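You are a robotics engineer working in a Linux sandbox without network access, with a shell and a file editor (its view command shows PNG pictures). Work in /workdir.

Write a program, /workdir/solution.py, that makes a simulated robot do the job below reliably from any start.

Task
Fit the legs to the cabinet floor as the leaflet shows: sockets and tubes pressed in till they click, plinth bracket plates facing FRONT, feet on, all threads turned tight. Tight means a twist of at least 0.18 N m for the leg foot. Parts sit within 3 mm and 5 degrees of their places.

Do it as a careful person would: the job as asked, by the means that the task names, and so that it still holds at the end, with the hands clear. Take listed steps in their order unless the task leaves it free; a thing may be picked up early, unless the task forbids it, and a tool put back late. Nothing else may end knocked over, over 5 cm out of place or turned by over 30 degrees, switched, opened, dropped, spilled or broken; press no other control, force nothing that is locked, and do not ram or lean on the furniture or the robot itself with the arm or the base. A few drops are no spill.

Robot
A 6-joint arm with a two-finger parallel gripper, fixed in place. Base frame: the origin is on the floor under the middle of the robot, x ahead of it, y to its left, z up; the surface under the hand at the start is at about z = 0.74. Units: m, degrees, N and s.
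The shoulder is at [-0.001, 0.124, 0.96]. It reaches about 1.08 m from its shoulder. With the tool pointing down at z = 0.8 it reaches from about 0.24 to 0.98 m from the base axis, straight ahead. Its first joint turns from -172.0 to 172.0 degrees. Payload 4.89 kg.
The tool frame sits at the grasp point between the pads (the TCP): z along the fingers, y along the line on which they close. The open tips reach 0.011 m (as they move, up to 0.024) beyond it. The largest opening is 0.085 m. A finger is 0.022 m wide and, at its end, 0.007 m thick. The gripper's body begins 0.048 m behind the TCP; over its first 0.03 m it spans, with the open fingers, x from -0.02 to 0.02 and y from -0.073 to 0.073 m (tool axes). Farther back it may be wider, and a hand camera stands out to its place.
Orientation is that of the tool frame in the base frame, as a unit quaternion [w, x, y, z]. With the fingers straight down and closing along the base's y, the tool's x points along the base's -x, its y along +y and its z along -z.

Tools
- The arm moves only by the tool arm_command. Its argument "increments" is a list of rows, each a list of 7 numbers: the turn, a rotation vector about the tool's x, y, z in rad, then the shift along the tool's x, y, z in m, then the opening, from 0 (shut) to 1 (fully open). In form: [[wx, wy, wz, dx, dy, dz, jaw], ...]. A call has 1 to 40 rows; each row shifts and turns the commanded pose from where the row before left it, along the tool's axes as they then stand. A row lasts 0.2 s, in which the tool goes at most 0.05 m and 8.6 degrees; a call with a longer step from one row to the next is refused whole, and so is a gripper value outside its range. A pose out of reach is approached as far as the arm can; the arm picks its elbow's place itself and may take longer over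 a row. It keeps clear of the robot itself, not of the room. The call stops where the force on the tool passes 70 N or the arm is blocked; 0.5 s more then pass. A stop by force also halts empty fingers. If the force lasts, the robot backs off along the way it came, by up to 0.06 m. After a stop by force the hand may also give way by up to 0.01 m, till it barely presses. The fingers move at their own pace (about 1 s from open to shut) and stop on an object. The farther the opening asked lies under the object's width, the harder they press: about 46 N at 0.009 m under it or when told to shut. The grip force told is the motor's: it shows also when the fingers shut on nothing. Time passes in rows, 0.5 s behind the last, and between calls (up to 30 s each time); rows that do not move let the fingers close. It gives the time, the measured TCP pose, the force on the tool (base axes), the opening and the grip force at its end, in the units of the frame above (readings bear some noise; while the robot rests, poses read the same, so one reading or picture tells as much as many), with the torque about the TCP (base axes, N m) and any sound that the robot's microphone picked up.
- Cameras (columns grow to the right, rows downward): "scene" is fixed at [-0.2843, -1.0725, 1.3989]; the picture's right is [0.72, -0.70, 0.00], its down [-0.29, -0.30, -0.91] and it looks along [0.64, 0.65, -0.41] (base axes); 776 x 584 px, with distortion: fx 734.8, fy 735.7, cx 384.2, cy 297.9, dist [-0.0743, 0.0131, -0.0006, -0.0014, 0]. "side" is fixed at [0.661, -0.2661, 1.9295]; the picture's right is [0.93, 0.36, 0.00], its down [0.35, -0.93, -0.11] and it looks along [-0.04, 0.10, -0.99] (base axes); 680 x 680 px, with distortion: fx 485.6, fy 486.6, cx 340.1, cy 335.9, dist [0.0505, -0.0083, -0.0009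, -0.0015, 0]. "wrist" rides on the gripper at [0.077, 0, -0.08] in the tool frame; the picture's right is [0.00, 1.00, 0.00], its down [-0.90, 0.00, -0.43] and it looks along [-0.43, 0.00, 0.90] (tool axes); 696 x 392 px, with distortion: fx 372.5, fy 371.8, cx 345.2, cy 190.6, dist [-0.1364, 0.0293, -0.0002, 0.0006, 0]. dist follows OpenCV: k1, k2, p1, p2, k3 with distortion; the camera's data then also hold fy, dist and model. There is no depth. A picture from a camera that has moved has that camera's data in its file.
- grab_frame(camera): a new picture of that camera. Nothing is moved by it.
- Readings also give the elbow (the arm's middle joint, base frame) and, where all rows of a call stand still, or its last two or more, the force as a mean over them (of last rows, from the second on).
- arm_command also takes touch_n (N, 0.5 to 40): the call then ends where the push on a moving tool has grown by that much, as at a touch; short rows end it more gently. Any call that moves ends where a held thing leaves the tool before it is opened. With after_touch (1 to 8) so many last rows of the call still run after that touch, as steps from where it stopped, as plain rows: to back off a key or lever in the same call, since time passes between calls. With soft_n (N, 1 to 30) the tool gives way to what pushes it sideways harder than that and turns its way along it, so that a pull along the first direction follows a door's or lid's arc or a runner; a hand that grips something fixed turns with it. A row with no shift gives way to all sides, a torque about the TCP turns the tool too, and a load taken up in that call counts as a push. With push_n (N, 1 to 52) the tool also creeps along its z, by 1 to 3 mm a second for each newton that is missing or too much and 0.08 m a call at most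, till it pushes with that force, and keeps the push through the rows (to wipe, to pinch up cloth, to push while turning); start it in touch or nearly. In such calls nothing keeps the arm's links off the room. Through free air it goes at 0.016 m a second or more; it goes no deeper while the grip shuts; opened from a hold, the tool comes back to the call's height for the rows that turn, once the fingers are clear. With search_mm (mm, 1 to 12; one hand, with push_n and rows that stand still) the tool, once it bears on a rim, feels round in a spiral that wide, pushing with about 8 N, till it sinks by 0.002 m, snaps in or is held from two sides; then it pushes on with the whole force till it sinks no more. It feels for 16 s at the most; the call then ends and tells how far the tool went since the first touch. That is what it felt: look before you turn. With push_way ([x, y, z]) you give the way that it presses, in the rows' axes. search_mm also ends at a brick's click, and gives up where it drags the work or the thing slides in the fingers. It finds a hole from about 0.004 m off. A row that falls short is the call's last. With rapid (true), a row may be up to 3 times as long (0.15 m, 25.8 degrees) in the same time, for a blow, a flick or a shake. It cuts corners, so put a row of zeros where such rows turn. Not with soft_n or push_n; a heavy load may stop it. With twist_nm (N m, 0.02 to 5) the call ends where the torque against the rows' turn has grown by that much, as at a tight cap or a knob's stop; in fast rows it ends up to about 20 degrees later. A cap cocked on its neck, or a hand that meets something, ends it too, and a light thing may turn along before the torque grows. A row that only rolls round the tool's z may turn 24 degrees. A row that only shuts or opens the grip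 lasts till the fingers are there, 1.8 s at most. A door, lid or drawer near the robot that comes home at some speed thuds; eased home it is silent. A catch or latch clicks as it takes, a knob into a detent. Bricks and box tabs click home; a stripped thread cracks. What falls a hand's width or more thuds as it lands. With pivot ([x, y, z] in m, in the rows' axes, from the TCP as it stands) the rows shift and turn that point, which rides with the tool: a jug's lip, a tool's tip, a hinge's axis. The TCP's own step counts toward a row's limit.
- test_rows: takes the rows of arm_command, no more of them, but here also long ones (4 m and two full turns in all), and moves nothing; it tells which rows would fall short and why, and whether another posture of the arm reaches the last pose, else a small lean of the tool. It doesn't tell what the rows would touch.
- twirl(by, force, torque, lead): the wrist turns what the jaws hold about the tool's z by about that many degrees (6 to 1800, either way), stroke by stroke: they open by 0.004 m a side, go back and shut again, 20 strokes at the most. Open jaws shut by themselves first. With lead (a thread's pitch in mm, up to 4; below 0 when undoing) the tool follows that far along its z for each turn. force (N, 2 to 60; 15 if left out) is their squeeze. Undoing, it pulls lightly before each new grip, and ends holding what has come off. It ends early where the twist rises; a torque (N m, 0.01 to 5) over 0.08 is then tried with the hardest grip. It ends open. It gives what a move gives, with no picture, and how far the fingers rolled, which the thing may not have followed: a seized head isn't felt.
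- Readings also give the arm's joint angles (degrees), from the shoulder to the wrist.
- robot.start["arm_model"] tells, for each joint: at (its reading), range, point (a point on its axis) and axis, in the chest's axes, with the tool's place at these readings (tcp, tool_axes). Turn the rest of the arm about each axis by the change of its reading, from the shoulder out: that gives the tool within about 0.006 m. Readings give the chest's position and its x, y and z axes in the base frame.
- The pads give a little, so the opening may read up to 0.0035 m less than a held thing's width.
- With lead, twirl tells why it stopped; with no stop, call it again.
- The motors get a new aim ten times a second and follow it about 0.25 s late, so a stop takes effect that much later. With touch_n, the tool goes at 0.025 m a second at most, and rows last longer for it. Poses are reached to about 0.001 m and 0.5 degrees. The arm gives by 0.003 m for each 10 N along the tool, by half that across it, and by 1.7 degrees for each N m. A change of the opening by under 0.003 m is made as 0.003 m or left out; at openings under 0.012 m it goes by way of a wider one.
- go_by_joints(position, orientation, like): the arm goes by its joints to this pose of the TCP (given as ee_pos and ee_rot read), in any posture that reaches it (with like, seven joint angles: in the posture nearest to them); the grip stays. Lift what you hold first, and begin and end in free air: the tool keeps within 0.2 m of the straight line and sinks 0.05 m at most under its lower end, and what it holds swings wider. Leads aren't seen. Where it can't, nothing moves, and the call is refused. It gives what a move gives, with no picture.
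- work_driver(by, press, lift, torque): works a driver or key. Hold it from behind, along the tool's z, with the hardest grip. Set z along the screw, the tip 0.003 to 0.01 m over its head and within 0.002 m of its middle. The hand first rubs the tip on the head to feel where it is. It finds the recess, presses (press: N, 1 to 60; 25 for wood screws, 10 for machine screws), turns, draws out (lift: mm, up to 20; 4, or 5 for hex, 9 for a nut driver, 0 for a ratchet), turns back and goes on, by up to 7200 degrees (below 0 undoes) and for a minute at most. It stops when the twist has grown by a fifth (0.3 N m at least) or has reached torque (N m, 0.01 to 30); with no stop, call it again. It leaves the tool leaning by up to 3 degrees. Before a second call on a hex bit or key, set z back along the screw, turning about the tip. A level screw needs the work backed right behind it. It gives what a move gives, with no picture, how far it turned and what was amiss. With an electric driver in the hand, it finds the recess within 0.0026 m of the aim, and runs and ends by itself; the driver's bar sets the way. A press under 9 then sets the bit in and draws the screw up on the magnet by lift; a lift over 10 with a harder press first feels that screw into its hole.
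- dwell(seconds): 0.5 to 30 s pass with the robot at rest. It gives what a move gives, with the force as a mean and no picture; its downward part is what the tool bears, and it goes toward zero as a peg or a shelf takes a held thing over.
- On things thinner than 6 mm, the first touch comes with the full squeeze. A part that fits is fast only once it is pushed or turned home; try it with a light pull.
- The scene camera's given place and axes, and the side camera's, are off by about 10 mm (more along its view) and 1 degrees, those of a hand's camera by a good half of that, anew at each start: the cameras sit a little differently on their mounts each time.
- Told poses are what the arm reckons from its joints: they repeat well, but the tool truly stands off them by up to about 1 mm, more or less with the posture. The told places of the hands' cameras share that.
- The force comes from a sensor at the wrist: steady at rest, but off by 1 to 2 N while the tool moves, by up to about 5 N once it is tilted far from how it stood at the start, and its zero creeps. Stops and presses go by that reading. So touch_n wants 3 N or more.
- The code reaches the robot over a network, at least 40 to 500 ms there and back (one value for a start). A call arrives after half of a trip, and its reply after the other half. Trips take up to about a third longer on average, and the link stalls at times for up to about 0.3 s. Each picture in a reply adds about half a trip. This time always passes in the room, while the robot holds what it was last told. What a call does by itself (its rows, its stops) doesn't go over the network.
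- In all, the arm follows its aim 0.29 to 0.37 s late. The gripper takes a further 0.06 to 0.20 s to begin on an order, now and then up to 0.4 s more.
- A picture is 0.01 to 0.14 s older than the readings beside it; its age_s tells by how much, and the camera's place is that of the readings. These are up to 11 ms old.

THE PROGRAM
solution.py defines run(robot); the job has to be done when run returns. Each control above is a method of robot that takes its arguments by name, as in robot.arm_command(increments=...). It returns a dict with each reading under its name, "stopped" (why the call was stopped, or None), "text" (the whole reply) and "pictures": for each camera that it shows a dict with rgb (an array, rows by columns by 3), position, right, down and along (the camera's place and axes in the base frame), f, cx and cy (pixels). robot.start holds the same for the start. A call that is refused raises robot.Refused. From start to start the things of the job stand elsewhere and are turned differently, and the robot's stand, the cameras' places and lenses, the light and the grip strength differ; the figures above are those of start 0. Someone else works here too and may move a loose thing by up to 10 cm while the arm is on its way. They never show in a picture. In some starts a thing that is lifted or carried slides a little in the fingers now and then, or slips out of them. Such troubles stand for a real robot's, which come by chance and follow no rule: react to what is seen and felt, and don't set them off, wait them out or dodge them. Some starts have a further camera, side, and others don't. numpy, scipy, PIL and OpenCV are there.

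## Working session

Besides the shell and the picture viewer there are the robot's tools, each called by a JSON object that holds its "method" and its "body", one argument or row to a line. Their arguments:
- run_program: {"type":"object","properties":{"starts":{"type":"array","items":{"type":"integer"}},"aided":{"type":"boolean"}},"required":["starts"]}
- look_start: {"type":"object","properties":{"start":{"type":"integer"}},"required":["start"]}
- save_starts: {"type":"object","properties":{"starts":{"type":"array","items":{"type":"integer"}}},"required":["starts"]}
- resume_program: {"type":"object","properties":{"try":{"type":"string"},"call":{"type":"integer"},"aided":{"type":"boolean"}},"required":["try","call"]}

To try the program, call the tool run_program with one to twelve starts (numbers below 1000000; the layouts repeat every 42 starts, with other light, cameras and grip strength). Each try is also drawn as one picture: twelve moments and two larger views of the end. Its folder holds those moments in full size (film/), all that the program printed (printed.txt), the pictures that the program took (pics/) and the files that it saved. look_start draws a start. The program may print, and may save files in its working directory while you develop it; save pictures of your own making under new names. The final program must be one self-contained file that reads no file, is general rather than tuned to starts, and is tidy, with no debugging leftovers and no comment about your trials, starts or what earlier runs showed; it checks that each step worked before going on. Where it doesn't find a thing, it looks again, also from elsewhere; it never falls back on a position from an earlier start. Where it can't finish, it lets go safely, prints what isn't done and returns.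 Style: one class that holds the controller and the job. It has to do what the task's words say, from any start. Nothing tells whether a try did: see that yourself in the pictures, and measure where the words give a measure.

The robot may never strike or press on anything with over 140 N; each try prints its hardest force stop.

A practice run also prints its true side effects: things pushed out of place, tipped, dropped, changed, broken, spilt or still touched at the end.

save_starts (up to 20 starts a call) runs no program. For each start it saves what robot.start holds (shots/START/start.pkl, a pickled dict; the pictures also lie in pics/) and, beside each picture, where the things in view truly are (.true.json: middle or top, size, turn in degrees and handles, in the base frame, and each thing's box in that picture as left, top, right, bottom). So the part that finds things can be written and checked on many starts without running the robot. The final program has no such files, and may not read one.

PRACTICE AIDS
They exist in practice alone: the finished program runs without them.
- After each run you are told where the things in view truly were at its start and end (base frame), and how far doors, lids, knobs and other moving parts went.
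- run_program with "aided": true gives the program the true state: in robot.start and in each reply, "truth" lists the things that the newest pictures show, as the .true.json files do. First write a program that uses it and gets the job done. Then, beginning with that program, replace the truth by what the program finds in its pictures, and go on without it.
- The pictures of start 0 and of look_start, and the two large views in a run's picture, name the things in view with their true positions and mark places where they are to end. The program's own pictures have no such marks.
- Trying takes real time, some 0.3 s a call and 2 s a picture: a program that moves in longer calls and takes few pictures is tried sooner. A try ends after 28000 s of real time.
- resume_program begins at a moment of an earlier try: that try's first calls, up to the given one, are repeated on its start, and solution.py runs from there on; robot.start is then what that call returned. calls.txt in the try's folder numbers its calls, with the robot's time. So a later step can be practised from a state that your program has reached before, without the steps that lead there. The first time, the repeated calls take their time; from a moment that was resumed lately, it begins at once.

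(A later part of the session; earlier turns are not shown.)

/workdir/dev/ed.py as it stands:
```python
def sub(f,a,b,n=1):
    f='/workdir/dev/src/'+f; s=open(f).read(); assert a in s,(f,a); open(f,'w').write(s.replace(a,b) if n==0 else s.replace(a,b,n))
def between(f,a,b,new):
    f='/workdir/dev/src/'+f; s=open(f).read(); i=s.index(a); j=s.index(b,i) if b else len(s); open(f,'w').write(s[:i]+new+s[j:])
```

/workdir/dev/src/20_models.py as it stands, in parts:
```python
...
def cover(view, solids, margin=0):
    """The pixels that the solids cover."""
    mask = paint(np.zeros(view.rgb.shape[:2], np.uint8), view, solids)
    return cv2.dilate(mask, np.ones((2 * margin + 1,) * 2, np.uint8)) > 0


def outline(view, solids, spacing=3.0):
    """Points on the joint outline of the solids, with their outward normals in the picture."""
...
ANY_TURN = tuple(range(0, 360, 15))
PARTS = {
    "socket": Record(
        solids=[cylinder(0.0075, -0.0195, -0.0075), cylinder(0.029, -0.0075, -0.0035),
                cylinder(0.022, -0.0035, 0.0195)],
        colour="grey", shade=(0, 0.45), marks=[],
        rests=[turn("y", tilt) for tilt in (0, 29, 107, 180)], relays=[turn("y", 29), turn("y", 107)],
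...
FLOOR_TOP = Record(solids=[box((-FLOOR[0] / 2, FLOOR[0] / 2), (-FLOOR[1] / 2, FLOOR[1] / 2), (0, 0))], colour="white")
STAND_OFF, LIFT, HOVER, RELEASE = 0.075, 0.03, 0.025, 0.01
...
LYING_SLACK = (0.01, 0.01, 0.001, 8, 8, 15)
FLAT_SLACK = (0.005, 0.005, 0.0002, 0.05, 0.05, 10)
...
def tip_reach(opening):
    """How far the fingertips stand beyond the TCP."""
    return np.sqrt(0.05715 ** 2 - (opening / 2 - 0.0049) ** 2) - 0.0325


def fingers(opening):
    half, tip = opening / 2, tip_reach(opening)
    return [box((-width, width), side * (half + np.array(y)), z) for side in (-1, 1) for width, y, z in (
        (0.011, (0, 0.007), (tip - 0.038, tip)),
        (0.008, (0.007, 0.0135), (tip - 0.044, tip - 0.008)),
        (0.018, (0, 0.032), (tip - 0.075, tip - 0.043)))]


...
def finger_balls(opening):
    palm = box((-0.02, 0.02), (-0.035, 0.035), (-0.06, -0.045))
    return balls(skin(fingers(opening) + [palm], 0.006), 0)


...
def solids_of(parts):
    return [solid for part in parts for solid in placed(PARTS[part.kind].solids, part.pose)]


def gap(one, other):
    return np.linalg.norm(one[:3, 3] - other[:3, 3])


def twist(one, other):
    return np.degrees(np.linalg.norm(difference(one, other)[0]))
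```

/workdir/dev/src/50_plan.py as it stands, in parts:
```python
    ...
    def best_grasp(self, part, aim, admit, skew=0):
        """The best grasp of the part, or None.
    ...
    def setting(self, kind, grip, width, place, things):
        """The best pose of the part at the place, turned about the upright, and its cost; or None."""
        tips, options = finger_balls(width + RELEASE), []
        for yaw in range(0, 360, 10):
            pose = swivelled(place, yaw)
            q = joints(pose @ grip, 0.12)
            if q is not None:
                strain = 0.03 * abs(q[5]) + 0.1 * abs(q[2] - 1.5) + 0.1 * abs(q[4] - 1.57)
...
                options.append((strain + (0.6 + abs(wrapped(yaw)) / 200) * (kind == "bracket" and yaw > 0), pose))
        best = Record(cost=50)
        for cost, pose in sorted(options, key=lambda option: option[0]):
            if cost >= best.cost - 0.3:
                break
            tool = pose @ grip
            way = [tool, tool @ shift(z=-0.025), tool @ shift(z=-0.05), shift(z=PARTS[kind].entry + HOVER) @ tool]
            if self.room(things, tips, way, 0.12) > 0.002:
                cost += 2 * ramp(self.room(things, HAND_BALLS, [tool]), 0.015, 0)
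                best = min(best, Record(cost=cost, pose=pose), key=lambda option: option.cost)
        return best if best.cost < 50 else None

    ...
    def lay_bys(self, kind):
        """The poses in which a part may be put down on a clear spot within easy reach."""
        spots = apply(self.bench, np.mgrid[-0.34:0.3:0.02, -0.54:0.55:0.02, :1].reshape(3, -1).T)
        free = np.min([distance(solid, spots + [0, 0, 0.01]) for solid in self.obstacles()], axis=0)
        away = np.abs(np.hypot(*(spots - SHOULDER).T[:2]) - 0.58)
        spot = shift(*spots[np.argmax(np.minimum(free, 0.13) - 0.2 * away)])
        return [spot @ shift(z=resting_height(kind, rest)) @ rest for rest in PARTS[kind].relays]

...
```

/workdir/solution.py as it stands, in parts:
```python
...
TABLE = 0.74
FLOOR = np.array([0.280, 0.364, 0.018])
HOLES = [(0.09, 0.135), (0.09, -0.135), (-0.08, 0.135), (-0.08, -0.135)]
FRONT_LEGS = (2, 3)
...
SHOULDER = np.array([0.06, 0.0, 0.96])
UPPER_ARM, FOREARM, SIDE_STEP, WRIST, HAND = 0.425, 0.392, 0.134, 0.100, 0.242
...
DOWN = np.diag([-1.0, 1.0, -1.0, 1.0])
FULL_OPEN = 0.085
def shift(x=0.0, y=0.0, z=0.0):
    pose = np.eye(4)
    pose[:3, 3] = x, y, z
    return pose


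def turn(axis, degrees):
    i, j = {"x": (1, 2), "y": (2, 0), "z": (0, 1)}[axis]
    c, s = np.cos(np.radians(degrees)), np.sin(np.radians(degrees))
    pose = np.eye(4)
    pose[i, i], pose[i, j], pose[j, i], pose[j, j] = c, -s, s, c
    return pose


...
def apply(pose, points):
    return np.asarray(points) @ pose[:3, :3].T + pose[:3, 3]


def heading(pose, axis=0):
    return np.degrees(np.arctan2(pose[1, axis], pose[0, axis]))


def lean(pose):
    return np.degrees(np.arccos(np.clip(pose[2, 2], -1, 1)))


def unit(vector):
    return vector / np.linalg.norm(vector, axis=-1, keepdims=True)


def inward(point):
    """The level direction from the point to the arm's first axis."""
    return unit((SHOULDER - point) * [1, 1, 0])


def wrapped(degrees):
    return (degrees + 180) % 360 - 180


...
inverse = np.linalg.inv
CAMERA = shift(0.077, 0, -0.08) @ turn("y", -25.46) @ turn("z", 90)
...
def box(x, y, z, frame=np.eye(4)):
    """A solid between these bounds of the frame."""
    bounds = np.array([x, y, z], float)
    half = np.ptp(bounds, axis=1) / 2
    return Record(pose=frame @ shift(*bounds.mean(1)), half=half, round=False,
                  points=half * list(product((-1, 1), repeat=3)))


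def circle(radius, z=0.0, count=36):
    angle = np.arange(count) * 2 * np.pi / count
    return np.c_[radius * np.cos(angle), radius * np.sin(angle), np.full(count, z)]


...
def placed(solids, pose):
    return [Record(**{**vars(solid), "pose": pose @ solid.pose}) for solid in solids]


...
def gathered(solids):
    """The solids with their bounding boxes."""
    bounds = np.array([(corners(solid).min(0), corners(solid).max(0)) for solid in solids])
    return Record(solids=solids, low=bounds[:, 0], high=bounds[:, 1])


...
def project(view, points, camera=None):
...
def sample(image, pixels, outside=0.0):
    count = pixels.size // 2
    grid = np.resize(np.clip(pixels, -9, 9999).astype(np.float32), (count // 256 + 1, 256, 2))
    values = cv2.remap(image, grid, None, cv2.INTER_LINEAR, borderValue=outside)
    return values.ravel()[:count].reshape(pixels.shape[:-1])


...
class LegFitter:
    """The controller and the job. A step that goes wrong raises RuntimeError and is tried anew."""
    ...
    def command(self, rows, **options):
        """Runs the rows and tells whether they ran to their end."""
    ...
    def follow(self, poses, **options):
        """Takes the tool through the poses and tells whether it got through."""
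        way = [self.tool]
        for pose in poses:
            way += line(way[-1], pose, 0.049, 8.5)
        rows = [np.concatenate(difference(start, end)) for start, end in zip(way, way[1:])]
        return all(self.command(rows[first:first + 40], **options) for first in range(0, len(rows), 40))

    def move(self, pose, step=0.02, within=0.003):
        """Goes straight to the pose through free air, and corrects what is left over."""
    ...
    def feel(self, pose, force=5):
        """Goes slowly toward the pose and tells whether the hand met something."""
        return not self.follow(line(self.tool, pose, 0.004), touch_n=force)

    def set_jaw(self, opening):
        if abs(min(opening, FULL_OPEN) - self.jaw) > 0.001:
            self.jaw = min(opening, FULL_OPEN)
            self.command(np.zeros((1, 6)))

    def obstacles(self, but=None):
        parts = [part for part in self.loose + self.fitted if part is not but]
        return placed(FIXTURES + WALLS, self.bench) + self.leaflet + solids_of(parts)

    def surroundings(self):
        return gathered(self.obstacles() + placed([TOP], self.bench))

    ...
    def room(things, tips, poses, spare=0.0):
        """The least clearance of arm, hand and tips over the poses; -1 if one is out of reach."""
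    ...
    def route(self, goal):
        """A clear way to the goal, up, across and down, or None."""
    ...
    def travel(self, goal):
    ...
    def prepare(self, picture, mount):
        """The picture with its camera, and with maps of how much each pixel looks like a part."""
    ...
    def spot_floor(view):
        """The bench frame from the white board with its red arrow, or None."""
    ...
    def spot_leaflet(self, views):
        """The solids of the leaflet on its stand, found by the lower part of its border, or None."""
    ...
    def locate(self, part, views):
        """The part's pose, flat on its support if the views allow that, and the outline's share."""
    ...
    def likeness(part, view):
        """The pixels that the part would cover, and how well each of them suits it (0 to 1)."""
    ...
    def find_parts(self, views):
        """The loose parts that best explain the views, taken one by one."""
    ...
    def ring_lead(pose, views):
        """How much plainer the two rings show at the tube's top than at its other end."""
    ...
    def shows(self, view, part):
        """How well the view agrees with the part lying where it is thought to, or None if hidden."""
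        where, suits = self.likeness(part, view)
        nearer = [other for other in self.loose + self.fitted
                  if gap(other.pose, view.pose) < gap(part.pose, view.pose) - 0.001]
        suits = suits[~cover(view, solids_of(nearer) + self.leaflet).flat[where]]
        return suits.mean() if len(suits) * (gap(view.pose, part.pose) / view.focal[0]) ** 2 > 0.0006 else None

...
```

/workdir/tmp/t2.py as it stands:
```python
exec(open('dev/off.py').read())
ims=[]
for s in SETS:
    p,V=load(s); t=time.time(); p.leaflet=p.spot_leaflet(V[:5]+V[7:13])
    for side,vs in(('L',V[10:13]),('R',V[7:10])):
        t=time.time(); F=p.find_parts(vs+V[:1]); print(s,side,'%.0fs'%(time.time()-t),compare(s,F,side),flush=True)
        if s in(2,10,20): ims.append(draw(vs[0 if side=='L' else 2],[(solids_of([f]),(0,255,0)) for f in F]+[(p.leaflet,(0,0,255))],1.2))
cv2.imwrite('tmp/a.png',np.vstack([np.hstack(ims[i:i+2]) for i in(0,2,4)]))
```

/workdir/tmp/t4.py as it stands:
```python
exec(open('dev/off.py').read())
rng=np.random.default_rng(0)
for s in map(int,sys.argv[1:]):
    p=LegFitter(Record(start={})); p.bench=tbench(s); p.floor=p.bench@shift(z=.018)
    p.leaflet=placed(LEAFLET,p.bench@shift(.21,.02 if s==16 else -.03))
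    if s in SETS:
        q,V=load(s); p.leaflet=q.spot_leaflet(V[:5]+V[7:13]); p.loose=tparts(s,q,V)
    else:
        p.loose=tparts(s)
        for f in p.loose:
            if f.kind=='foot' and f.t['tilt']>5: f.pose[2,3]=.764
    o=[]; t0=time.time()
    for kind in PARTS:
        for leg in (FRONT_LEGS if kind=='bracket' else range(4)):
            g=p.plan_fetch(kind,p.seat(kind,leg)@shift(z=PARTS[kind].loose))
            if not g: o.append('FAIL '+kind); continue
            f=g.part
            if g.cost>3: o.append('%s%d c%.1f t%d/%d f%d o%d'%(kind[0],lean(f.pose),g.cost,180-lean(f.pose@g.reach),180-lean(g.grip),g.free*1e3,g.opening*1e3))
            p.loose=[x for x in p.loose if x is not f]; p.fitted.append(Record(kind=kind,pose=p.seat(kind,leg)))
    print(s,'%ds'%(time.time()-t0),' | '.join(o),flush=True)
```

```bash
cd /workdir; cat > dev/src/45_look.py <<'E'

    # ----------------------------------------------------------------------------- looking

    def look(self, eye, target, spin=0):
        """A picture of the target from near the eye (bench frame), as a list: empty if out of reach."""
        eye, target, things = apply(self.bench, eye), apply(self.bench, target), self.surroundings()
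        for pull, more in product((0, 0.04, -0.04, 0.08, -0.08, 0.14, 0.2, 0.3), (0, 20, -20, 180, 90, -90)):
            camera = shift(*eye + pull * inward(eye))
            along = unit(target - camera[:3, 3])
            right = unit(np.cross((self.bench @ turn("z", spin + more))[:3, 0], along))
            camera[:3, :3] = np.c_[right, np.cross(along, right), along]
            tool = camera @ inverse(CAMERA)
            if self.room(things, finger_balls(FULL_OPEN), [tool], 0.1) > 0.02 and self.route(tool):
                self.travel(tool)
                self.set_jaw(FULL_OPEN)
                return [self.photo()]
        return []

    def sightings(self):
        """Rough bench frames: from the fixed cameras, then places all round the robot to look at."""
        for camera in self.robot.start["pictures"]:
            picture = self.robot.grab_frame(camera=camera)["pictures"][camera]
            yield self.spot_floor(self.prepare(picture, np.eye(4)))
        for pan in (0, 45, -45):
            yield turn("z", pan) @ shift(0.65, 0, TABLE)

    def adopt(self, bench):
        """Takes the bench frame for good, leaving room for a leaflet that has not been seen yet."""
        if bench is not None:
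            self.bench, self.leaflet = bench, placed([box((0.2, 0.46), (-0.32, 0.32), (0, 0.27))], bench)
        return bench is not None

    def find_bench(self):
        for bench in self.sightings():
            views = self.look((-0.08, 0, 0.55), (0.02, 0, 0)) if self.adopt(bench) else []
            if not views or not self.adopt(self.spot_floor(views[0])):
                continue
            spots = project(views[0], apply(self.bench, circle(0.06, FLOOR[2])))
            white = np.array([np.median(sample(channel, spots)) for channel in cv2.split(views[0].rgb)])
            self.cast = self.cast * white / white[1]
            for eye, spin in (((0, 0), -135), ((-0.1, 0.1), -45), ((-0.1, -0.1), 45), ((0, 0), 135)):
                views += self.look((*eye, 0.46), (0, 0, 0), spin)
            for side in (1, -1):
                views += self.look((-0.08, -0.135 - 0.07 * side, 0.2), (*HOLES[3], FLOOR[2]), 90 * side)
            if self.calibrate(views):
                self.floor = self.bench @ shift(z=FLOOR[2])
                self.leaflet = self.spot_leaflet(views[1:5]) or self.leaflet
                return self.sweep()
        raise RuntimeError("the cabinet floor was not found")

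    def take_stock(self, views):
        """Renews what is known of the loose parts, as far as the views show their places."""
        found = self.find_parts(views) if views else []
        for part in self.loose:
            same = [new for new in found if gap(new.pose, part.pose) < 0.03]
            for new in same:
                new.misses = part.misses
            if not same and all(self.shows(view, part) is None for view in views):
                found.append(part)
        self.loose = found

    def sweep(self):
        """Looks over the whole bench."""
        self.take_stock([view for y in np.linspace(-0.5, 0.5, 8)
                         for view in self.look((0, 0.9 * y, 0.45), (0.02, y, 0), 90 * np.sign(y))])
        self.unsure = False

    def look_around(self, place):
        """Looks at a place from three sides."""
        target = apply(inverse(self.bench), place[:3, 3]) * [1, 1, 0]
        self.take_stock([view for spin in (-75, 0, 75)
                         for view in self.look(target + apply(turn("z", spin), (-0.09, 0, 0.36)), target, spin)])

    def confirm(self, part):
        """Measures the part from close by; tells whether it and its neighbours lie as was thought."""
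        view = self.photo()
        for other in self.loose:
            agrees = self.shows(view, other)
            if agrees is not None and agrees < 0.5 and gap(other.pose, part.pose) < 0.2:
                return False
        pose, _ = self.locate(part, part.views + [view])
        if part.kind == "tube" and 45 < lean(pose) < 135 and self.ring_lead(pose, [view]) < -0.01:
            pose = pose @ turn("y", 180)
        unchanged = gap(pose, part.pose) < 0.005 and twist(pose, part.pose) < 8
        part.pose = pose
        return unchanged and (self.shows(view, part) or 1) > 0.75

    def track_floor(self, view):
        """Follows the floor within the play that its cleats leave it."""
        parts = solids_of(self.fitted + self.loose) + (placed(solids_of([self.held]), self.tool) if self.held else [])
        view = Record(**{**vars(view), "hidden": np.maximum(view.hidden, cover(view, parts, 6))})
        floor, share = self.fit(FLOOR_TOP, self.floor, [view], (0.001, 0.001, 0.00001, 0.01, 0.01, 0.3), 0.004)
        if share > 0.6:
            for part in self.fitted:
                part.pose = floor @ inverse(self.floor) @ part.pose
            self.floor = floor

    def measure_held(self, view):
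        """Measures how the part sits in the fingers."""
        held, tool, best = self.held, self.tool, (0.45, None)
        pinch = shift(z=tip_reach(held.width) - 0.01)
        for tilt, slid in product((0, 12, -12, 25, -25, 45, -45), (0, 0.008)):
            start = tool @ shift(z=slid) @ pinch @ turn("y", tilt) @ inverse(pinch) @ held.pose
            slack = (0.006, 0.001, 0.004, 1, 8, 8 if held.kind == "bracket" else 1)
            pose, share = self.fit(PARTS[held.kind], start, [view], slack, 0.006, tool)
            score = share * np.append(self.likeness(Record(kind=held.kind, pose=pose), view)[1], 0).mean()
            best = max(best, (score, pose), key=lambda option: option[0])
            if score > 0.7:
                break
        if best[1] is None:
            raise RuntimeError(f"the {held.kind} does not sit in the fingers as it was taken")
        held.pose = inverse(tool) @ best[1]
E
cat > dev/src/60_handle.py <<'E'

    # ---------------------------------------------------------------------------- handling

    def searches(self):
        """Ever wider looks for a part, one after each yield."""
        if not self.unsure:
            yield
        yield self.sweep()
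        for x, y in product((0.24, -0.22, 0), (0.42, -0.42, 0)):
            yield self.look_around(self.bench @ shift(x, y))

    def take(self, kind, place):
        """Picks up a loose part of the kind."""
        for _ in range(6):
            grasp = next(filter(None, (self.plan_fetch(kind, place) for _ in self.searches())), None)
            if grasp is None:
                raise RuntimeError(f"no {kind} was found that the hand can take")
            part = grasp.part
            self.set_jaw(min(self.jaw, grasp.opening))
            self.travel(part.pose @ grasp.reach @ shift(z=-STAND_OFF))
            self.set_jaw(grasp.opening)
            if self.confirm(part):
                part.misses += 1
                self.pinch(part.pose @ grasp.reach, grasp.width)
                self.loose = [other for other in self.loose if other is not part]
                self.held = Record(kind=kind, pose=inverse(grasp.grip), width=grasp.width)
                return self.move(shift(z=LIFT) @ self.tool, 0.008)
            self.look_around(part.pose)
        raise RuntimeError(f"the {kind} is never where it was seen")

    def pinch(self, tool, width):
        """Takes the open hand to the pose and shuts it on something of that width."""
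        opening = self.jaw
        if self.feel(tool, 6) and gap(self.tool, tool) > 0.003:
            self.move(tool @ shift(z=-STAND_OFF))
            raise RuntimeError("the fingers met something on their way to a part")
        self.set_jaw(0)
        if abs(self.state["opening"] + 0.001 - width) > 0.004:
            self.command(np.zeros((3, 6)))
        if abs(self.state["opening"] + 0.001 - width) > 0.004:
            self.set_jaw(opening)
            self.move(tool @ shift(z=-STAND_OFF))
            raise RuntimeError("the fingers missed the part")

    def let_go(self):
        self.held = None
        self.set_jaw(self.state["opening"] + RELEASE + 0.001)
        self.move(self.tool @ shift(z=-0.05), 0.01)

    def hover(self, place):
        """Holds the part over a place (floor frame); gives the tool pose that sets it there, or None."""
        held = self.held
        for measured in range(5):
            setting = self.setting(held.kind, inverse(held.pose), held.width, self.floor @ place, self.surroundings())
            if setting is None:
                return None
            aim = setting.pose @ inverse(held.pose)
            above = shift(z=PARTS[held.kind].entry + HOVER) @ aim
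            if measured and gap(self.tool, above) < 0.005 and twist(self.tool, above) < 5:
                self.move(above, within=0.0006)
                return aim
            self.travel(above)
            view = self.photo()
            self.measure_held(view)
            self.track_floor(view)
        raise RuntimeError(f"the {held.kind} keeps shifting in the fingers")

    def insert(self, leg):
        """Sets the held part loosely into its place; tells whether its grip allowed that."""
        kind = self.held.kind
        model = PARTS[kind]
        for _ in range(3):
            aim = self.hover(shift(*HOLES[leg], model.seat + model.loose))
            if aim is None:
                return False
            stuck = aim[2, 3] + (model.entry - model.loose) / 2
            self.feel(shift(z=-0.003) @ aim)
            if self.tool[2, 3] > stuck:
                self.command(np.zeros((2, 6)), push_n=9, search_mm=4, push_way=(-self.tool[2, :3]).tolist())
            if self.tool[2, 3] < stuck:
                self.let_go()
                return True
            self.move(shift(z=HOVER) @ self.tool)
        return False

    def lay_by(self):
        """Puts the held part down on a clear spot, to be taken anew."""
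        for place in self.lay_bys(self.held.kind):
            aim = self.hover(inverse(self.floor) @ place)
            if aim is not None:
                self.feel(shift(z=-0.001) @ aim, 4)
                self.let_go()
                return self.look_around(place)
        raise RuntimeError(f"the {self.held.kind} cannot be put down as it is held")

    def empty_hand(self):
        """Sets down whatever is still in the fingers, by touch, and opens them."""
        if self.held and self.state["opening"] > 0.002:
            self.held.width = 0
            spot = self.lay_bys(self.held.kind)[0]
            self.travel(self.upright(shift(*spot[:2, 3], TABLE + 0.14)))
            self.feel(shift(z=-0.14) @ self.tool, 4)
        if self.jaw == 0:
            self.let_go()
E
cat > dev/src/70_job.py <<'E'

    # ----------------------------------------------------------------------------- the job

    @staticmethod
    def upright(place, roll=0):
        """The tool pointing straight down at the place, with the last joint at about roll."""
        x, y, _ = place[:3, 3] - SHOULDER
        pan = np.degrees(np.arctan2(y, x) - np.arcsin(SIDE_STEP / np.hypot(x, y)))
        return shift(*place[:3, 3]) @ turn("z", pan) @ DOWN @ turn("z", roll)

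    def inspect(self, kind, leg):
        """Looks at the leg from above; gives its part of that kind if it stands there, else None."""
        model = PARTS[kind]
        part = Record(kind=kind, pose=self.seat(kind, leg) @ shift(z=model.loose), leg=leg, views=[], misses=0)
        self.fitted = [other for other in self.fitted if (other.kind, other.leg) != (kind, leg)] + [part]
        if kind == "bracket":
            target = np.r_[HOLES[leg], FLOOR[2] + model.seat]
            views = [view for spin in (-40, 40)
                     for view in self.look(target + apply(turn("z", spin), (-0.13, 0, 0.2)), target, spin)]
            starts = [self.seat(kind, leg) @ turn("z", yaw) for yaw in ANY_TURN]
        else:
            self.travel(self.upright(part.pose @ shift(z=model.top + 0.06)))
            views = [self.photo()]
            self.track_floor(views[0])
            starts = [self.seat(kind, leg) @ shift(z=z) for z in np.arange(0, model.loose, 0.007)]
        slack = (0.002, 0.002, 0.003, 2, 2, 15)
        part.pose, share = max((self.fit(model, start, views, slack) for start in starts), key=lambda found: found[1])
        off = inverse(self.seat(kind, leg)) @ part.pose
        agrees = max((self.shows(view, part) or 0 for view in views), default=0)
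        if share > 0.5 and agrees > 0.7 and np.hypot(*off[:2, 3]) < 0.005 and lean(off) < 12:
            return part
        self.fitted.pop()
        return None

    def bring(self, kind, leg):
        """Sees to it that a part of the kind stands on the leg, and gives it."""
        part = (kind, leg) in self.offered and self.inspect(kind, leg)
        self.offered.add((kind, leg))
        for _ in range(4):
            if part:
                return part
            self.take(kind, self.seat(kind, leg) @ shift(z=PARTS[kind].loose))
            if self.insert(leg):
                part = self.inspect(kind, leg)
                self.unsure = not part
            else:
                self.lay_by()
        raise RuntimeError(f"the {kind} does not go into its place")

    def touch_top(self, kind, leg, roll=0):
        """Sets the fingertips on the part and gives its height over its seat."""
        opening = TIP_SPREAD[kind]
        home = self.upright(self.seat(kind, leg) @ shift(z=PARTS[kind].top + tip_reach(opening)), roll)
        self.travel(shift(z=PARTS[kind].entry + 0.012) @ home)
        self.set_jaw(opening)
        self.move(shift(z=PARTS[kind].entry + 0.005) @ home, within=0.0007)
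        if not self.feel(shift(z=-0.006) @ home, 4):
            raise RuntimeError(f"the fingertips did not find the {kind}")
        return self.tool[2, 3] - home[2, 3]

    def lift_off(self):
        """Ends a push and takes the fingertips off the part."""
        self.move(shift(z=0.04) @ self.tool, within=0.005)

    def press_in(self, kind, leg):
        if (kind, leg) not in self.offered:
            self.heard = ""
        self.bring(kind, leg)
        if self.touch_top(kind, leg) > 0.009:
            raise RuntimeError(f"the {kind} stands too high to be pressed")
        for _ in range(2):
            self.command(np.zeros((10, 6)), push_n=52)
            if "snap" in self.heard or "click" in self.heard:
                return self.lift_off()
        self.lift_off()
        raise RuntimeError(f"the {kind} did not click")

    def fit_bracket(self, leg, lead, tolerance):
        """Has a bracket on the leg with its plate facing FRONT, turned anticlockwise by lead."""
        for _ in range(4):
            part = self.bring("bracket", leg)
            seat = self.seat("bracket", leg)
            error = wrapped(heading(part.pose) - heading(seat) - lead)
            if abs(error) < tolerance and abs(part.pose[2, 3] - seat[2, 3]) < 0.004:
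                return
            start = shift(z=max(0, part.pose[2, 3] - seat[2, 3])) @ seat
            stages = [start @ turn("z", lead + error - step) for step in np.linspace(0, np.clip(error, -90, 90), 16)]
            part.pose, things = stages[0], gathered(self.obstacles(part))
            grasp = self.best_grasp(part, seat, lambda grip, width: 0 if self.room(
                things, finger_balls(width + RELEASE), [stage @ grip for stage in stages[::3]], 0.07) > 0.001 else None)
            if grasp is None:
                break
            self.travel(part.pose @ grasp.reach @ shift(z=-STAND_OFF))
            self.set_jaw(grasp.opening)
            self.pinch(part.pose @ grasp.reach, grasp.width)
            self.follow([stage @ inverse(part.pose) @ self.tool for stage in stages])
            if start[2, 3] > seat[2, 3] + 0.002:
                self.feel(seat @ inverse(start) @ self.tool, 10)
            self.let_go()
        raise RuntimeError("the bracket cannot be turned to face FRONT")

    def screw_on(self, leg):
        """Sets a foot on the leg and turns it down until it meets the tube."""
        self.bring("foot", leg)
        _, width, _, _ = PARTS["foot"].holds[0]
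        for _ in range(8):
            height = self.touch_top("foot", leg, -160)
            self.move(shift(z=0.008) @ self.tool)
            self.set_jaw(width + 0.016)
            self.pinch(self.upright(self.seat("foot", leg) @ shift(z=height + 0.026), -160), width)
            free = self.command([[0, 0, np.radians(8), 0, 0, PITCH * 8 / 360]] * 40, twist_nm=0.08, push_n=10)
            self.let_go()
            if not free and height < PITCH + 0.001:
                return
        raise RuntimeError("the foot does not run down its thread")

    def tighten(self, leg):
        """Turns the foot tight, bearing down on it so that the socket does not turn along."""
        for _ in range(4):
            height = self.touch_top("foot", leg, -30)
            idle = self.state["moment"][2]
            self.command(np.zeros((8, 6)), push_n=48)
            self.command([[0, 0, np.radians(2), 0, 0, 0]] * 30, push_n=48, twist_nm=TIGHT - 0.02)
            torque = self.state["moment"][2] - idle
            self.lift_off()
            if torque > TIGHT - 0.04 and height < 0.0025:
                return
        raise RuntimeError("the foot does not come tight")

    def attempt(self, name, step, *details):
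        """Tries a step until it is done, a few times at most; tells whether it is."""
        for _ in range(6):
            try:
                self.empty_hand()
                step(*details)
                return True
            except (RuntimeError, self.robot.Refused) as trouble:
                print(f"{name}: {trouble}")
                self.unsure = True
        return False

    def withdraw(self):
        if self.bench is not None:
            self.travel(self.upright(self.bench @ shift(-0.2, 0, 0.35)))
        self.set_jaw(FULL_OPEN)

    def run(self):
        legs = dict(enumerate(("rear left", "rear right", "front left", "front right")))
        steps = [("finding the floor", self.find_bench)]
        steps += [(f"{legs[leg]} {kind}", self.press_in, kind, leg) for kind in ("socket", "tube") for leg in legs]
        steps += [(f"{legs[leg]} bracket", self.fit_bracket, leg, BRACKET_LEAD, 1.5) for leg in FRONT_LEGS]
        steps += [(f"{legs[leg]} foot", self.screw_on, leg) for leg in legs]
        steps += [(f"tightening the {legs[leg]} foot", self.tighten, leg) for leg in legs]
        steps += [(f"checking the {legs[leg]} bracket", self.fit_bracket, leg, 0, 3) for leg in FRONT_LEGS]
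        while steps and self.attempt(*steps[0]):
            steps.pop(0)
        self.attempt("withdrawing", self.withdraw)
        print("Not done: " + ", ".join(step[0] for step in steps) if steps else "All four legs are fitted.")
E
cat > dev/src/80_run.py <<'E'


def run(robot):
    LegFitter(robot).run()
E
cat > dev/src/90_debug.py <<'E'


import time, pickle, traceback
class Spy:
    def __init__(s, robot):
        s.r, s.start, s.Refused, s.truth, s.n, s.pics, s.calls = robot, robot.start, robot.Refused, [], 0, [], 0
        s.log = open('log.txt', 'w')
    def say(s, *a): print(*a, file=s.log, flush=True)
    def arm_command(s, **k):
        o = s.r.arm_command(**k); s.truth = o.get('truth', s.truth); s.calls += 1
        s.say('   .', s.calls, 't%.0f' % o['clock'], len(k['increments']), {a: np.round(b, 2).tolist() for a, b in k.items() if a != 'increments'} or '', o['ee_pos'], 'F', o['wrist_force'], 'M', o['moment'], 'o', o['opening'], o['finger_force'], o.get('heard', ''), (o['stopped'] or '')[:70], 'REACH' if 'reach' in o['text'] else '')
        return o
    def grab_frame(s, camera):
        o = s.r.grab_frame(camera=camera); s.truth = o.get('truth', s.truth); s.calls += 1
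        return o
mm = lambda v: (np.asarray(v) * 1e3).round(1).tolist()
class Debug(LegFitter):
    def err(s, kind, pose):
        T = [t for t in s.robot.truth if kind in t['name']]
        if not T: return ''
        c = pose[:3, 3] - (.0055 * pose[:3, 0] if kind == 'bracket' else 0) - [0, 0, .009 * (kind == 'floor')]
        t = min(T, key=lambda t: np.linalg.norm(c - t['centre']))
        return 'ERR %s tilt %.0f/%s' % (mm(c - t['centre']), lean(pose), t['tilt']) + (' yaw %.1f' % wrapped(heading(pose) - t['yaw'] - 90) if kind in ('bracket', 'floor') else '')
    def photo(s):
        s.view = super().photo(); s.view.call = s.robot.calls; return s.view
    def shot(s, tag, view=None):
        view = view or s.view
        im = (255 * (view.rgb[:, :, ::-1].clip(0, 255) / 255) ** .7).astype(np.uint8).copy()
        items = [(solids_of([p]), (0, 255, 0)) for p in s.loose] + [(solids_of([p]), (255, 255, 0)) for p in s.fitted] + [(s.leaflet[:1], (0, 0, 255)), (placed(FLOOR_TOP.solids, s.floor), (255, 0, 0))]
        if s.held: items.append((placed(solids_of([s.held]), s.tool), (0, 0, 255)))
        for solids, col in items:
            if apply(inverse(view.pose), solids[0].pose[:3, 3])[2] < .04: continue
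            for u in project(view, outline(view, solids)[0]).round().astype(int):
                if 0 <= u[0] < im.shape[1] and 0 <= u[1] < im.shape[0]: im[u[1], u[0]] = col
        cv2.imwrite('d%04d_%s.jpg' % (view.call, tag), im, [1, 93])
    def calibrate(s, views):
        ok = super().calibrate(views); s.robot.say('calib', ok, mm(s.mount[:3, 3]), s.err('floor', s.bench @ shift(z=.018))); return ok
    def take_stock(s, views):
        t = time.time(); super().take_stock(views)
        s.robot.say('stock', len(views), len(s.leaflet), '%.0fs' % (time.time() - t), ' '.join('%s%d(%d,%d)%d/%.1f' % (p.kind[0], lean(p.pose), *(apply(inverse(s.bench), p.pose[:3, 3])[:2] * 1e3), p.gain, p.share) for p in sorted(s.loose, key=lambda p: p.kind)))
        for v in views: s.shot('stock', v)
    def plan_fetch(s, kind, place):
        t = time.time(); g = super().plan_fetch(kind, place)
        s.robot.say('plan', kind, '%.0fs' % (time.time() - t), g and 'lean %d cost %.1f tilt %d/%d free %.1f w%d o%d' % (lean(g.part.pose), g.cost, 180 - lean(g.part.pose @ g.reach), 180 - lean(g.grip), g.free * 1e3, g.width * 1e3, g.opening * 1e3))
        if not g: s.dump('noplan')
        return g
    def confirm(s, part):
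        old = part.pose; ok = super().confirm(part); s.shot('confirm')
        s.robot.say('confirm', ok, mm(part.pose[:3, 3] - old[:3, 3]), '%.0f' % twist(old, part.pose), 'shows %.2f' % (s.shows(s.view, part) or -1), s.err(part.kind, part.pose)); return ok
    def fit(s, *a, **k):
        r = super().fit(*a, **k); s.shares = (getattr(s, 'shares', []) + [round(float(r[1]), 2)])[-30:]; return r
    def measure_held(s, view):
        old = s.held.pose; s.shares = []
        try: super().measure_held(view)
        finally:
            s.shot('held'); s.robot.say('held', s.held.kind, mm(s.held.pose[:3, 3] - old[:3, 3]), '%.1f' % twist(old, s.held.pose), s.shares, 'like %.2f' % s.likeness(Record(kind=s.held.kind, pose=s.tool @ s.held.pose), view)[1].mean(), s.err(s.held.kind, s.tool @ s.held.pose))
    def track_floor(s, view):
        super().track_floor(view); d = inverse(s.bench) @ s.floor
        s.robot.say('floor', mm(d[:2, 3]), '%.2f' % heading(d), s.shares[-1], s.err('floor', s.floor))
    def inspect(s, kind, leg):
        s.shares = []; p = super().inspect(kind, leg); s.shot('inspect'); d = p and inverse(s.seat(kind, leg)) @ p.pose
        s.robot.say('inspect', kind, leg, max(s.shares[1:], default=0), p and '%s lean %.1f yaw %.1f shows %.2f %s' % (mm(d[:3, 3]), lean(d), heading(d), s.shows(s.view, p) or 0, s.err(kind, p.pose))); return p
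    def touch_top(s, *a):
        h = super().touch_top(*a); s.robot.say('top', a, mm(h), s.yaws(a[1])); return h
    def yaws(s, leg):
        return [(t['name'][4:8], t['centre'][2], t['yaw'], t['tilt']) for t in s.robot.truth if np.hypot(*(s.seat('foot', leg)[:2, 3] - t['centre'][:2])) < .015]
    def tighten(s, leg):
        super().tighten(leg); s.robot.say('tight', s.yaws(leg))
    def dump(s, tag):
        d = {k: v for k, v in vars(s).items() if k not in ('robot', 'view', 'state', 'skip')}
        for k in ('loose', 'fitted'): d[k] = [Record(**{**vars(p), 'views': []}) for p in d[k]]
        pickle.dump(d, open('s%04d_%s.pkl' % (s.robot.calls, tag), 'wb'))
    def attempt(s, name, step, *a):
        if s.skip:
            if name != s.skip: return True
            s.skip = None
        s.robot.say('=====', name, 'call', s.robot.calls); s.name = name; s.dump('step')
        def logged(*a):
            try: step(*a)
            except Exception as e:
                s.robot.say('TROUBLE', e, [f.name for f in traceback.extract_tb(e.__traceback__)][1:]); raise
        return super().attempt(name, logged, *a)
RESUME = None
def run(robot):
    t = time.time(); d = Debug(Spy(robot)); d.skip = None
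    if RESUME:
        import base64; vars(d).update(pickle.loads(base64.b64decode(RESUME))); d.skip = d.name
    d.run(); print('real %d s, clock %d, calls %d' % (time.time() - t, d.state['clock'], d.robot.calls))
E
cat > dev/build.sh <<'E'
#!/bin/bash
# build.sh [final | state.pkl]
cd /workdir
if [ "$1" = final ]; then cat dev/src/[0-8]*.py > solution.py; else cat dev/src/[0-7]*.py dev/src/90_debug.py > solution.py
[ -n "$1" ] && echo "RESUME = '$(base64 -w0 $1)'" >> solution.py; fi
python3 -c "import ast;ast.parse(open('solution.py').read())"; wc -l solution.py
E
chmod +x dev/build.sh; python3 - <<'E'
exec(open('dev/ed.py').read())
sub('20_models.py','LYING_SLACK =','''TIP_SPREAD = {"socket": 0.030, "tube": 0.020, "foot": 0.036}
PITCH, TIGHT, BRACKET_LEAD = 0.005, 0.27, 1.5
LYING_SLACK =''')
sub('50_plan.py','''                options.append(''','''                strain += 0.4 * bool(self.held and twist(self.tool, pose @ grip) > 6)
                options.append(''')
E
dev/build.sh
```

```text
1366 solution.py
```

```bash
cd /workdir; wc -l dev/src/*.py solution.py
```

```text
    99 dev/src/00_head.py
   145 dev/src/10_geometry.py
   181 dev/src/20_models.py
   110 dev/src/30_move.py
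   273 dev/src/40_see.py
   112 dev/src/45_look.py
    96 dev/src/50_plan.py
   104 dev/src/60_handle.py
   158 dev/src/70_job.py
     4 dev/src/80_run.py
    88 dev/src/90_debug.py
  1366 solution.py
  2736 total
```

{"method": "run_program", "body": {
  "starts": [1,2],
  "aided": true
}}

```text
start 1: the program ran to its end; ended at 2873 s after 946 calls; force stops 1, the hardest at 70 N; side effects: none; picture: runs/009_start1/film.png
truly, at the start (base frame, m): plinth bracket middle [0.75, -0.365, 0.749], turned 10.0 degrees; plinth bracket middle [0.746, -0.466, 0.749], turned -155.0 degrees; leg socket middle [0.56, 0.265, 0.773], turned -90.0 degrees; leg tube middle [0.715, 0.21, 0.787], turned -101.0 degrees; leg foot middle [0.692, -0.565, 0.764], turned 173.0 degrees; leg socket middle [0.65, 0.265, 0.773], turned -90.0 degrees; leg tube middle [0.687, 0.335, 0.757], turned 1.0 degrees; leg foot middle [0.867, -0.373, 0.764], turned 17.0 degrees; leg socket middle [0.56, 0.175, 0.773], turned -90.0 degrees; leg tube middle [0.839, 0.184, 0.757], turned -178.0 degrees; leg foot middle [0.478, -0.341, 0.759], turned 93.0 degrees; leg socket middle [0.65, 0.175, 0.773], turned -90.0 degrees; leg tube middle [0.825, 0.254, 0.787], turned -110.0 degrees; leg foot middle [0.556, -0.525, 0.764], turned 69.0 degrees
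truly, at the end (base frame, m): plinth bracket middle [0.579, -0.234, 0.797], turned -87.0 degrees; plinth bracket middle [0.575, 0.032, 0.794], turned -89.0 degrees; leg socket middle [0.752, 0.036, 0.765], turned -94.0 degrees; leg tube middle [0.752, 0.036, 0.811], turned -103.0 degrees; leg foot middle [0.752, 0.036, 0.861], turned -166.0 degrees; leg socket middle [0.587, -0.236, 0.769], turned -91.0 degrees; leg tube middle [0.583, -0.232, 0.814], turned 142.0 degrees; leg foot middle [0.582, 0.033, 0.861], turned 41.0 degrees; leg socket middle [0.758, -0.234, 0.765], turned -89.0 degrees; leg tube middle [0.582, 0.033, 0.811], turned -17.0 degrees; leg foot middle [0.585, -0.231, 0.874], turned 51.0 degrees; leg socket middle [0.582, 0.033, 0.766], turned -99.0 degrees; leg tube middle [0.758, -0.234, 0.811], turned -115.0 degrees; leg foot middle [0.758, -0.234, 0.861], turned 85.0 degrees; cabinet floor middle [0.665, -0.1, 0.749], turned -89.0 degrees
front right bracket: the fingers met something on their way to a part
front right foot: the foot keeps shifting in the fingers
front right foot: the foot keeps shifting in the fingers
front right foot: no foot was found that the hand can take
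front right foot: no foot was found that the hand can take
front right foot: no foot was found that the hand can take
front right foot: no foot was found that the hand can take
Not done: front right foot, tightening the rear left foot, tightening the rear right foot, tightening the front left foot, tightening the front right foot, checking the front left bracket, checking the front right bracket
real 2192 s, clock 2873, calls 946

start 2: the program ran to its end; ended at 1714 s after 689 calls; force stops 0; side effects: none; picture: runs/009_start2/film.png
truly, at the start (base frame, m): plinth bracket middle [0.75, -0.476, 0.749], turned -1.0 degrees; plinth bracket middle [0.758, -0.548, 0.749], turned -101.0 degrees; leg socket middle [0.56, 0.165, 0.773], turned -90.0 degrees; leg tube middle [0.726, 0.069, 0.787], turned -82.0 degrees; leg foot middle [0.479, -0.198, 0.764], turned 67.0 degrees; leg socket middle [0.65, 0.165, 0.773], turned -90.0 degrees; leg tube middle [0.774, 0.144, 0.757], turned 111.0 degrees; leg foot middle [0.498, -0.465, 0.764], turned -37.0 degrees; leg socket middle [0.56, 0.075, 0.773], turned -90.0 degrees; leg tube middle [0.934, 0.009, 0.757], turned -180.0 degrees; leg foot middle [0.863, -0.573, 0.764], turned -107.0 degrees; leg socket middle [0.65, 0.075, 0.773], turned -90.0 degrees; leg tube middle [0.841, 0.153, 0.787], turned -64.0 degrees; leg foot middle [0.674, -0.642, 0.764], turned 1.0 degrees; cabinet floor middle [0.665, -0.2, 0.749], turned -90.0 degrees
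truly, at the end (base frame, m): plinth bracket middle [0.75, -0.476, 0.749], turned -1.0 degrees; plinth bracket middle [0.758, -0.548, 0.749], turned -101.0 degrees; leg socket middle [0.584, -0.064, 0.765], turned -90.0 degrees; leg tube middle [0.754, -0.064, 0.811], turned -79.0 degrees; leg foot middle [0.479, -0.198, 0.764], turned 67.0 degrees; leg socket middle [0.754, -0.064, 0.765], turned -93.0 degrees; leg tube middle [0.584, -0.064, 0.811], turned 169.0 degrees; leg foot middle [0.498, -0.465, 0.764], turned -37.0 degrees; leg socket middle [0.583, -0.334, 0.767], turned -90.0 degrees; leg tube middle [0.582, -0.336, 0.812], turned -110.0 degrees; leg foot middle [0.863, -0.573, 0.764], turned -107.0 degrees; leg socket middle [0.753, -0.334, 0.765], turned -87.0 degrees; leg tube middle [0.753, -0.334, 0.811], turned -66.0 degrees; leg foot middle [0.674, -0.642, 0.764], turned 1.0 degrees; cabinet floor middle [0.664, -0.199, 0.749], turned -90.0 degrees
front left bracket: the bracket is never where it was seen
front left bracket: the bracket is never where it was seen
front left bracket: the bracket is never where it was seen
front left bracket: the bracket is never where it was seen
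front left bracket: the bracket is never where it was seen
front left bracket: the bracket is never where it was seen
Not done: front left bracket, front right bracket, rear left foot, rear right foot, front left foot, front right foot, tightening the rear left foot, tightening the rear right foot, tightening the front left foot, tightening the front right foot, checking the front left bracket, checking the front right bracket
real 1350 s, clock 1714, calls 689
```

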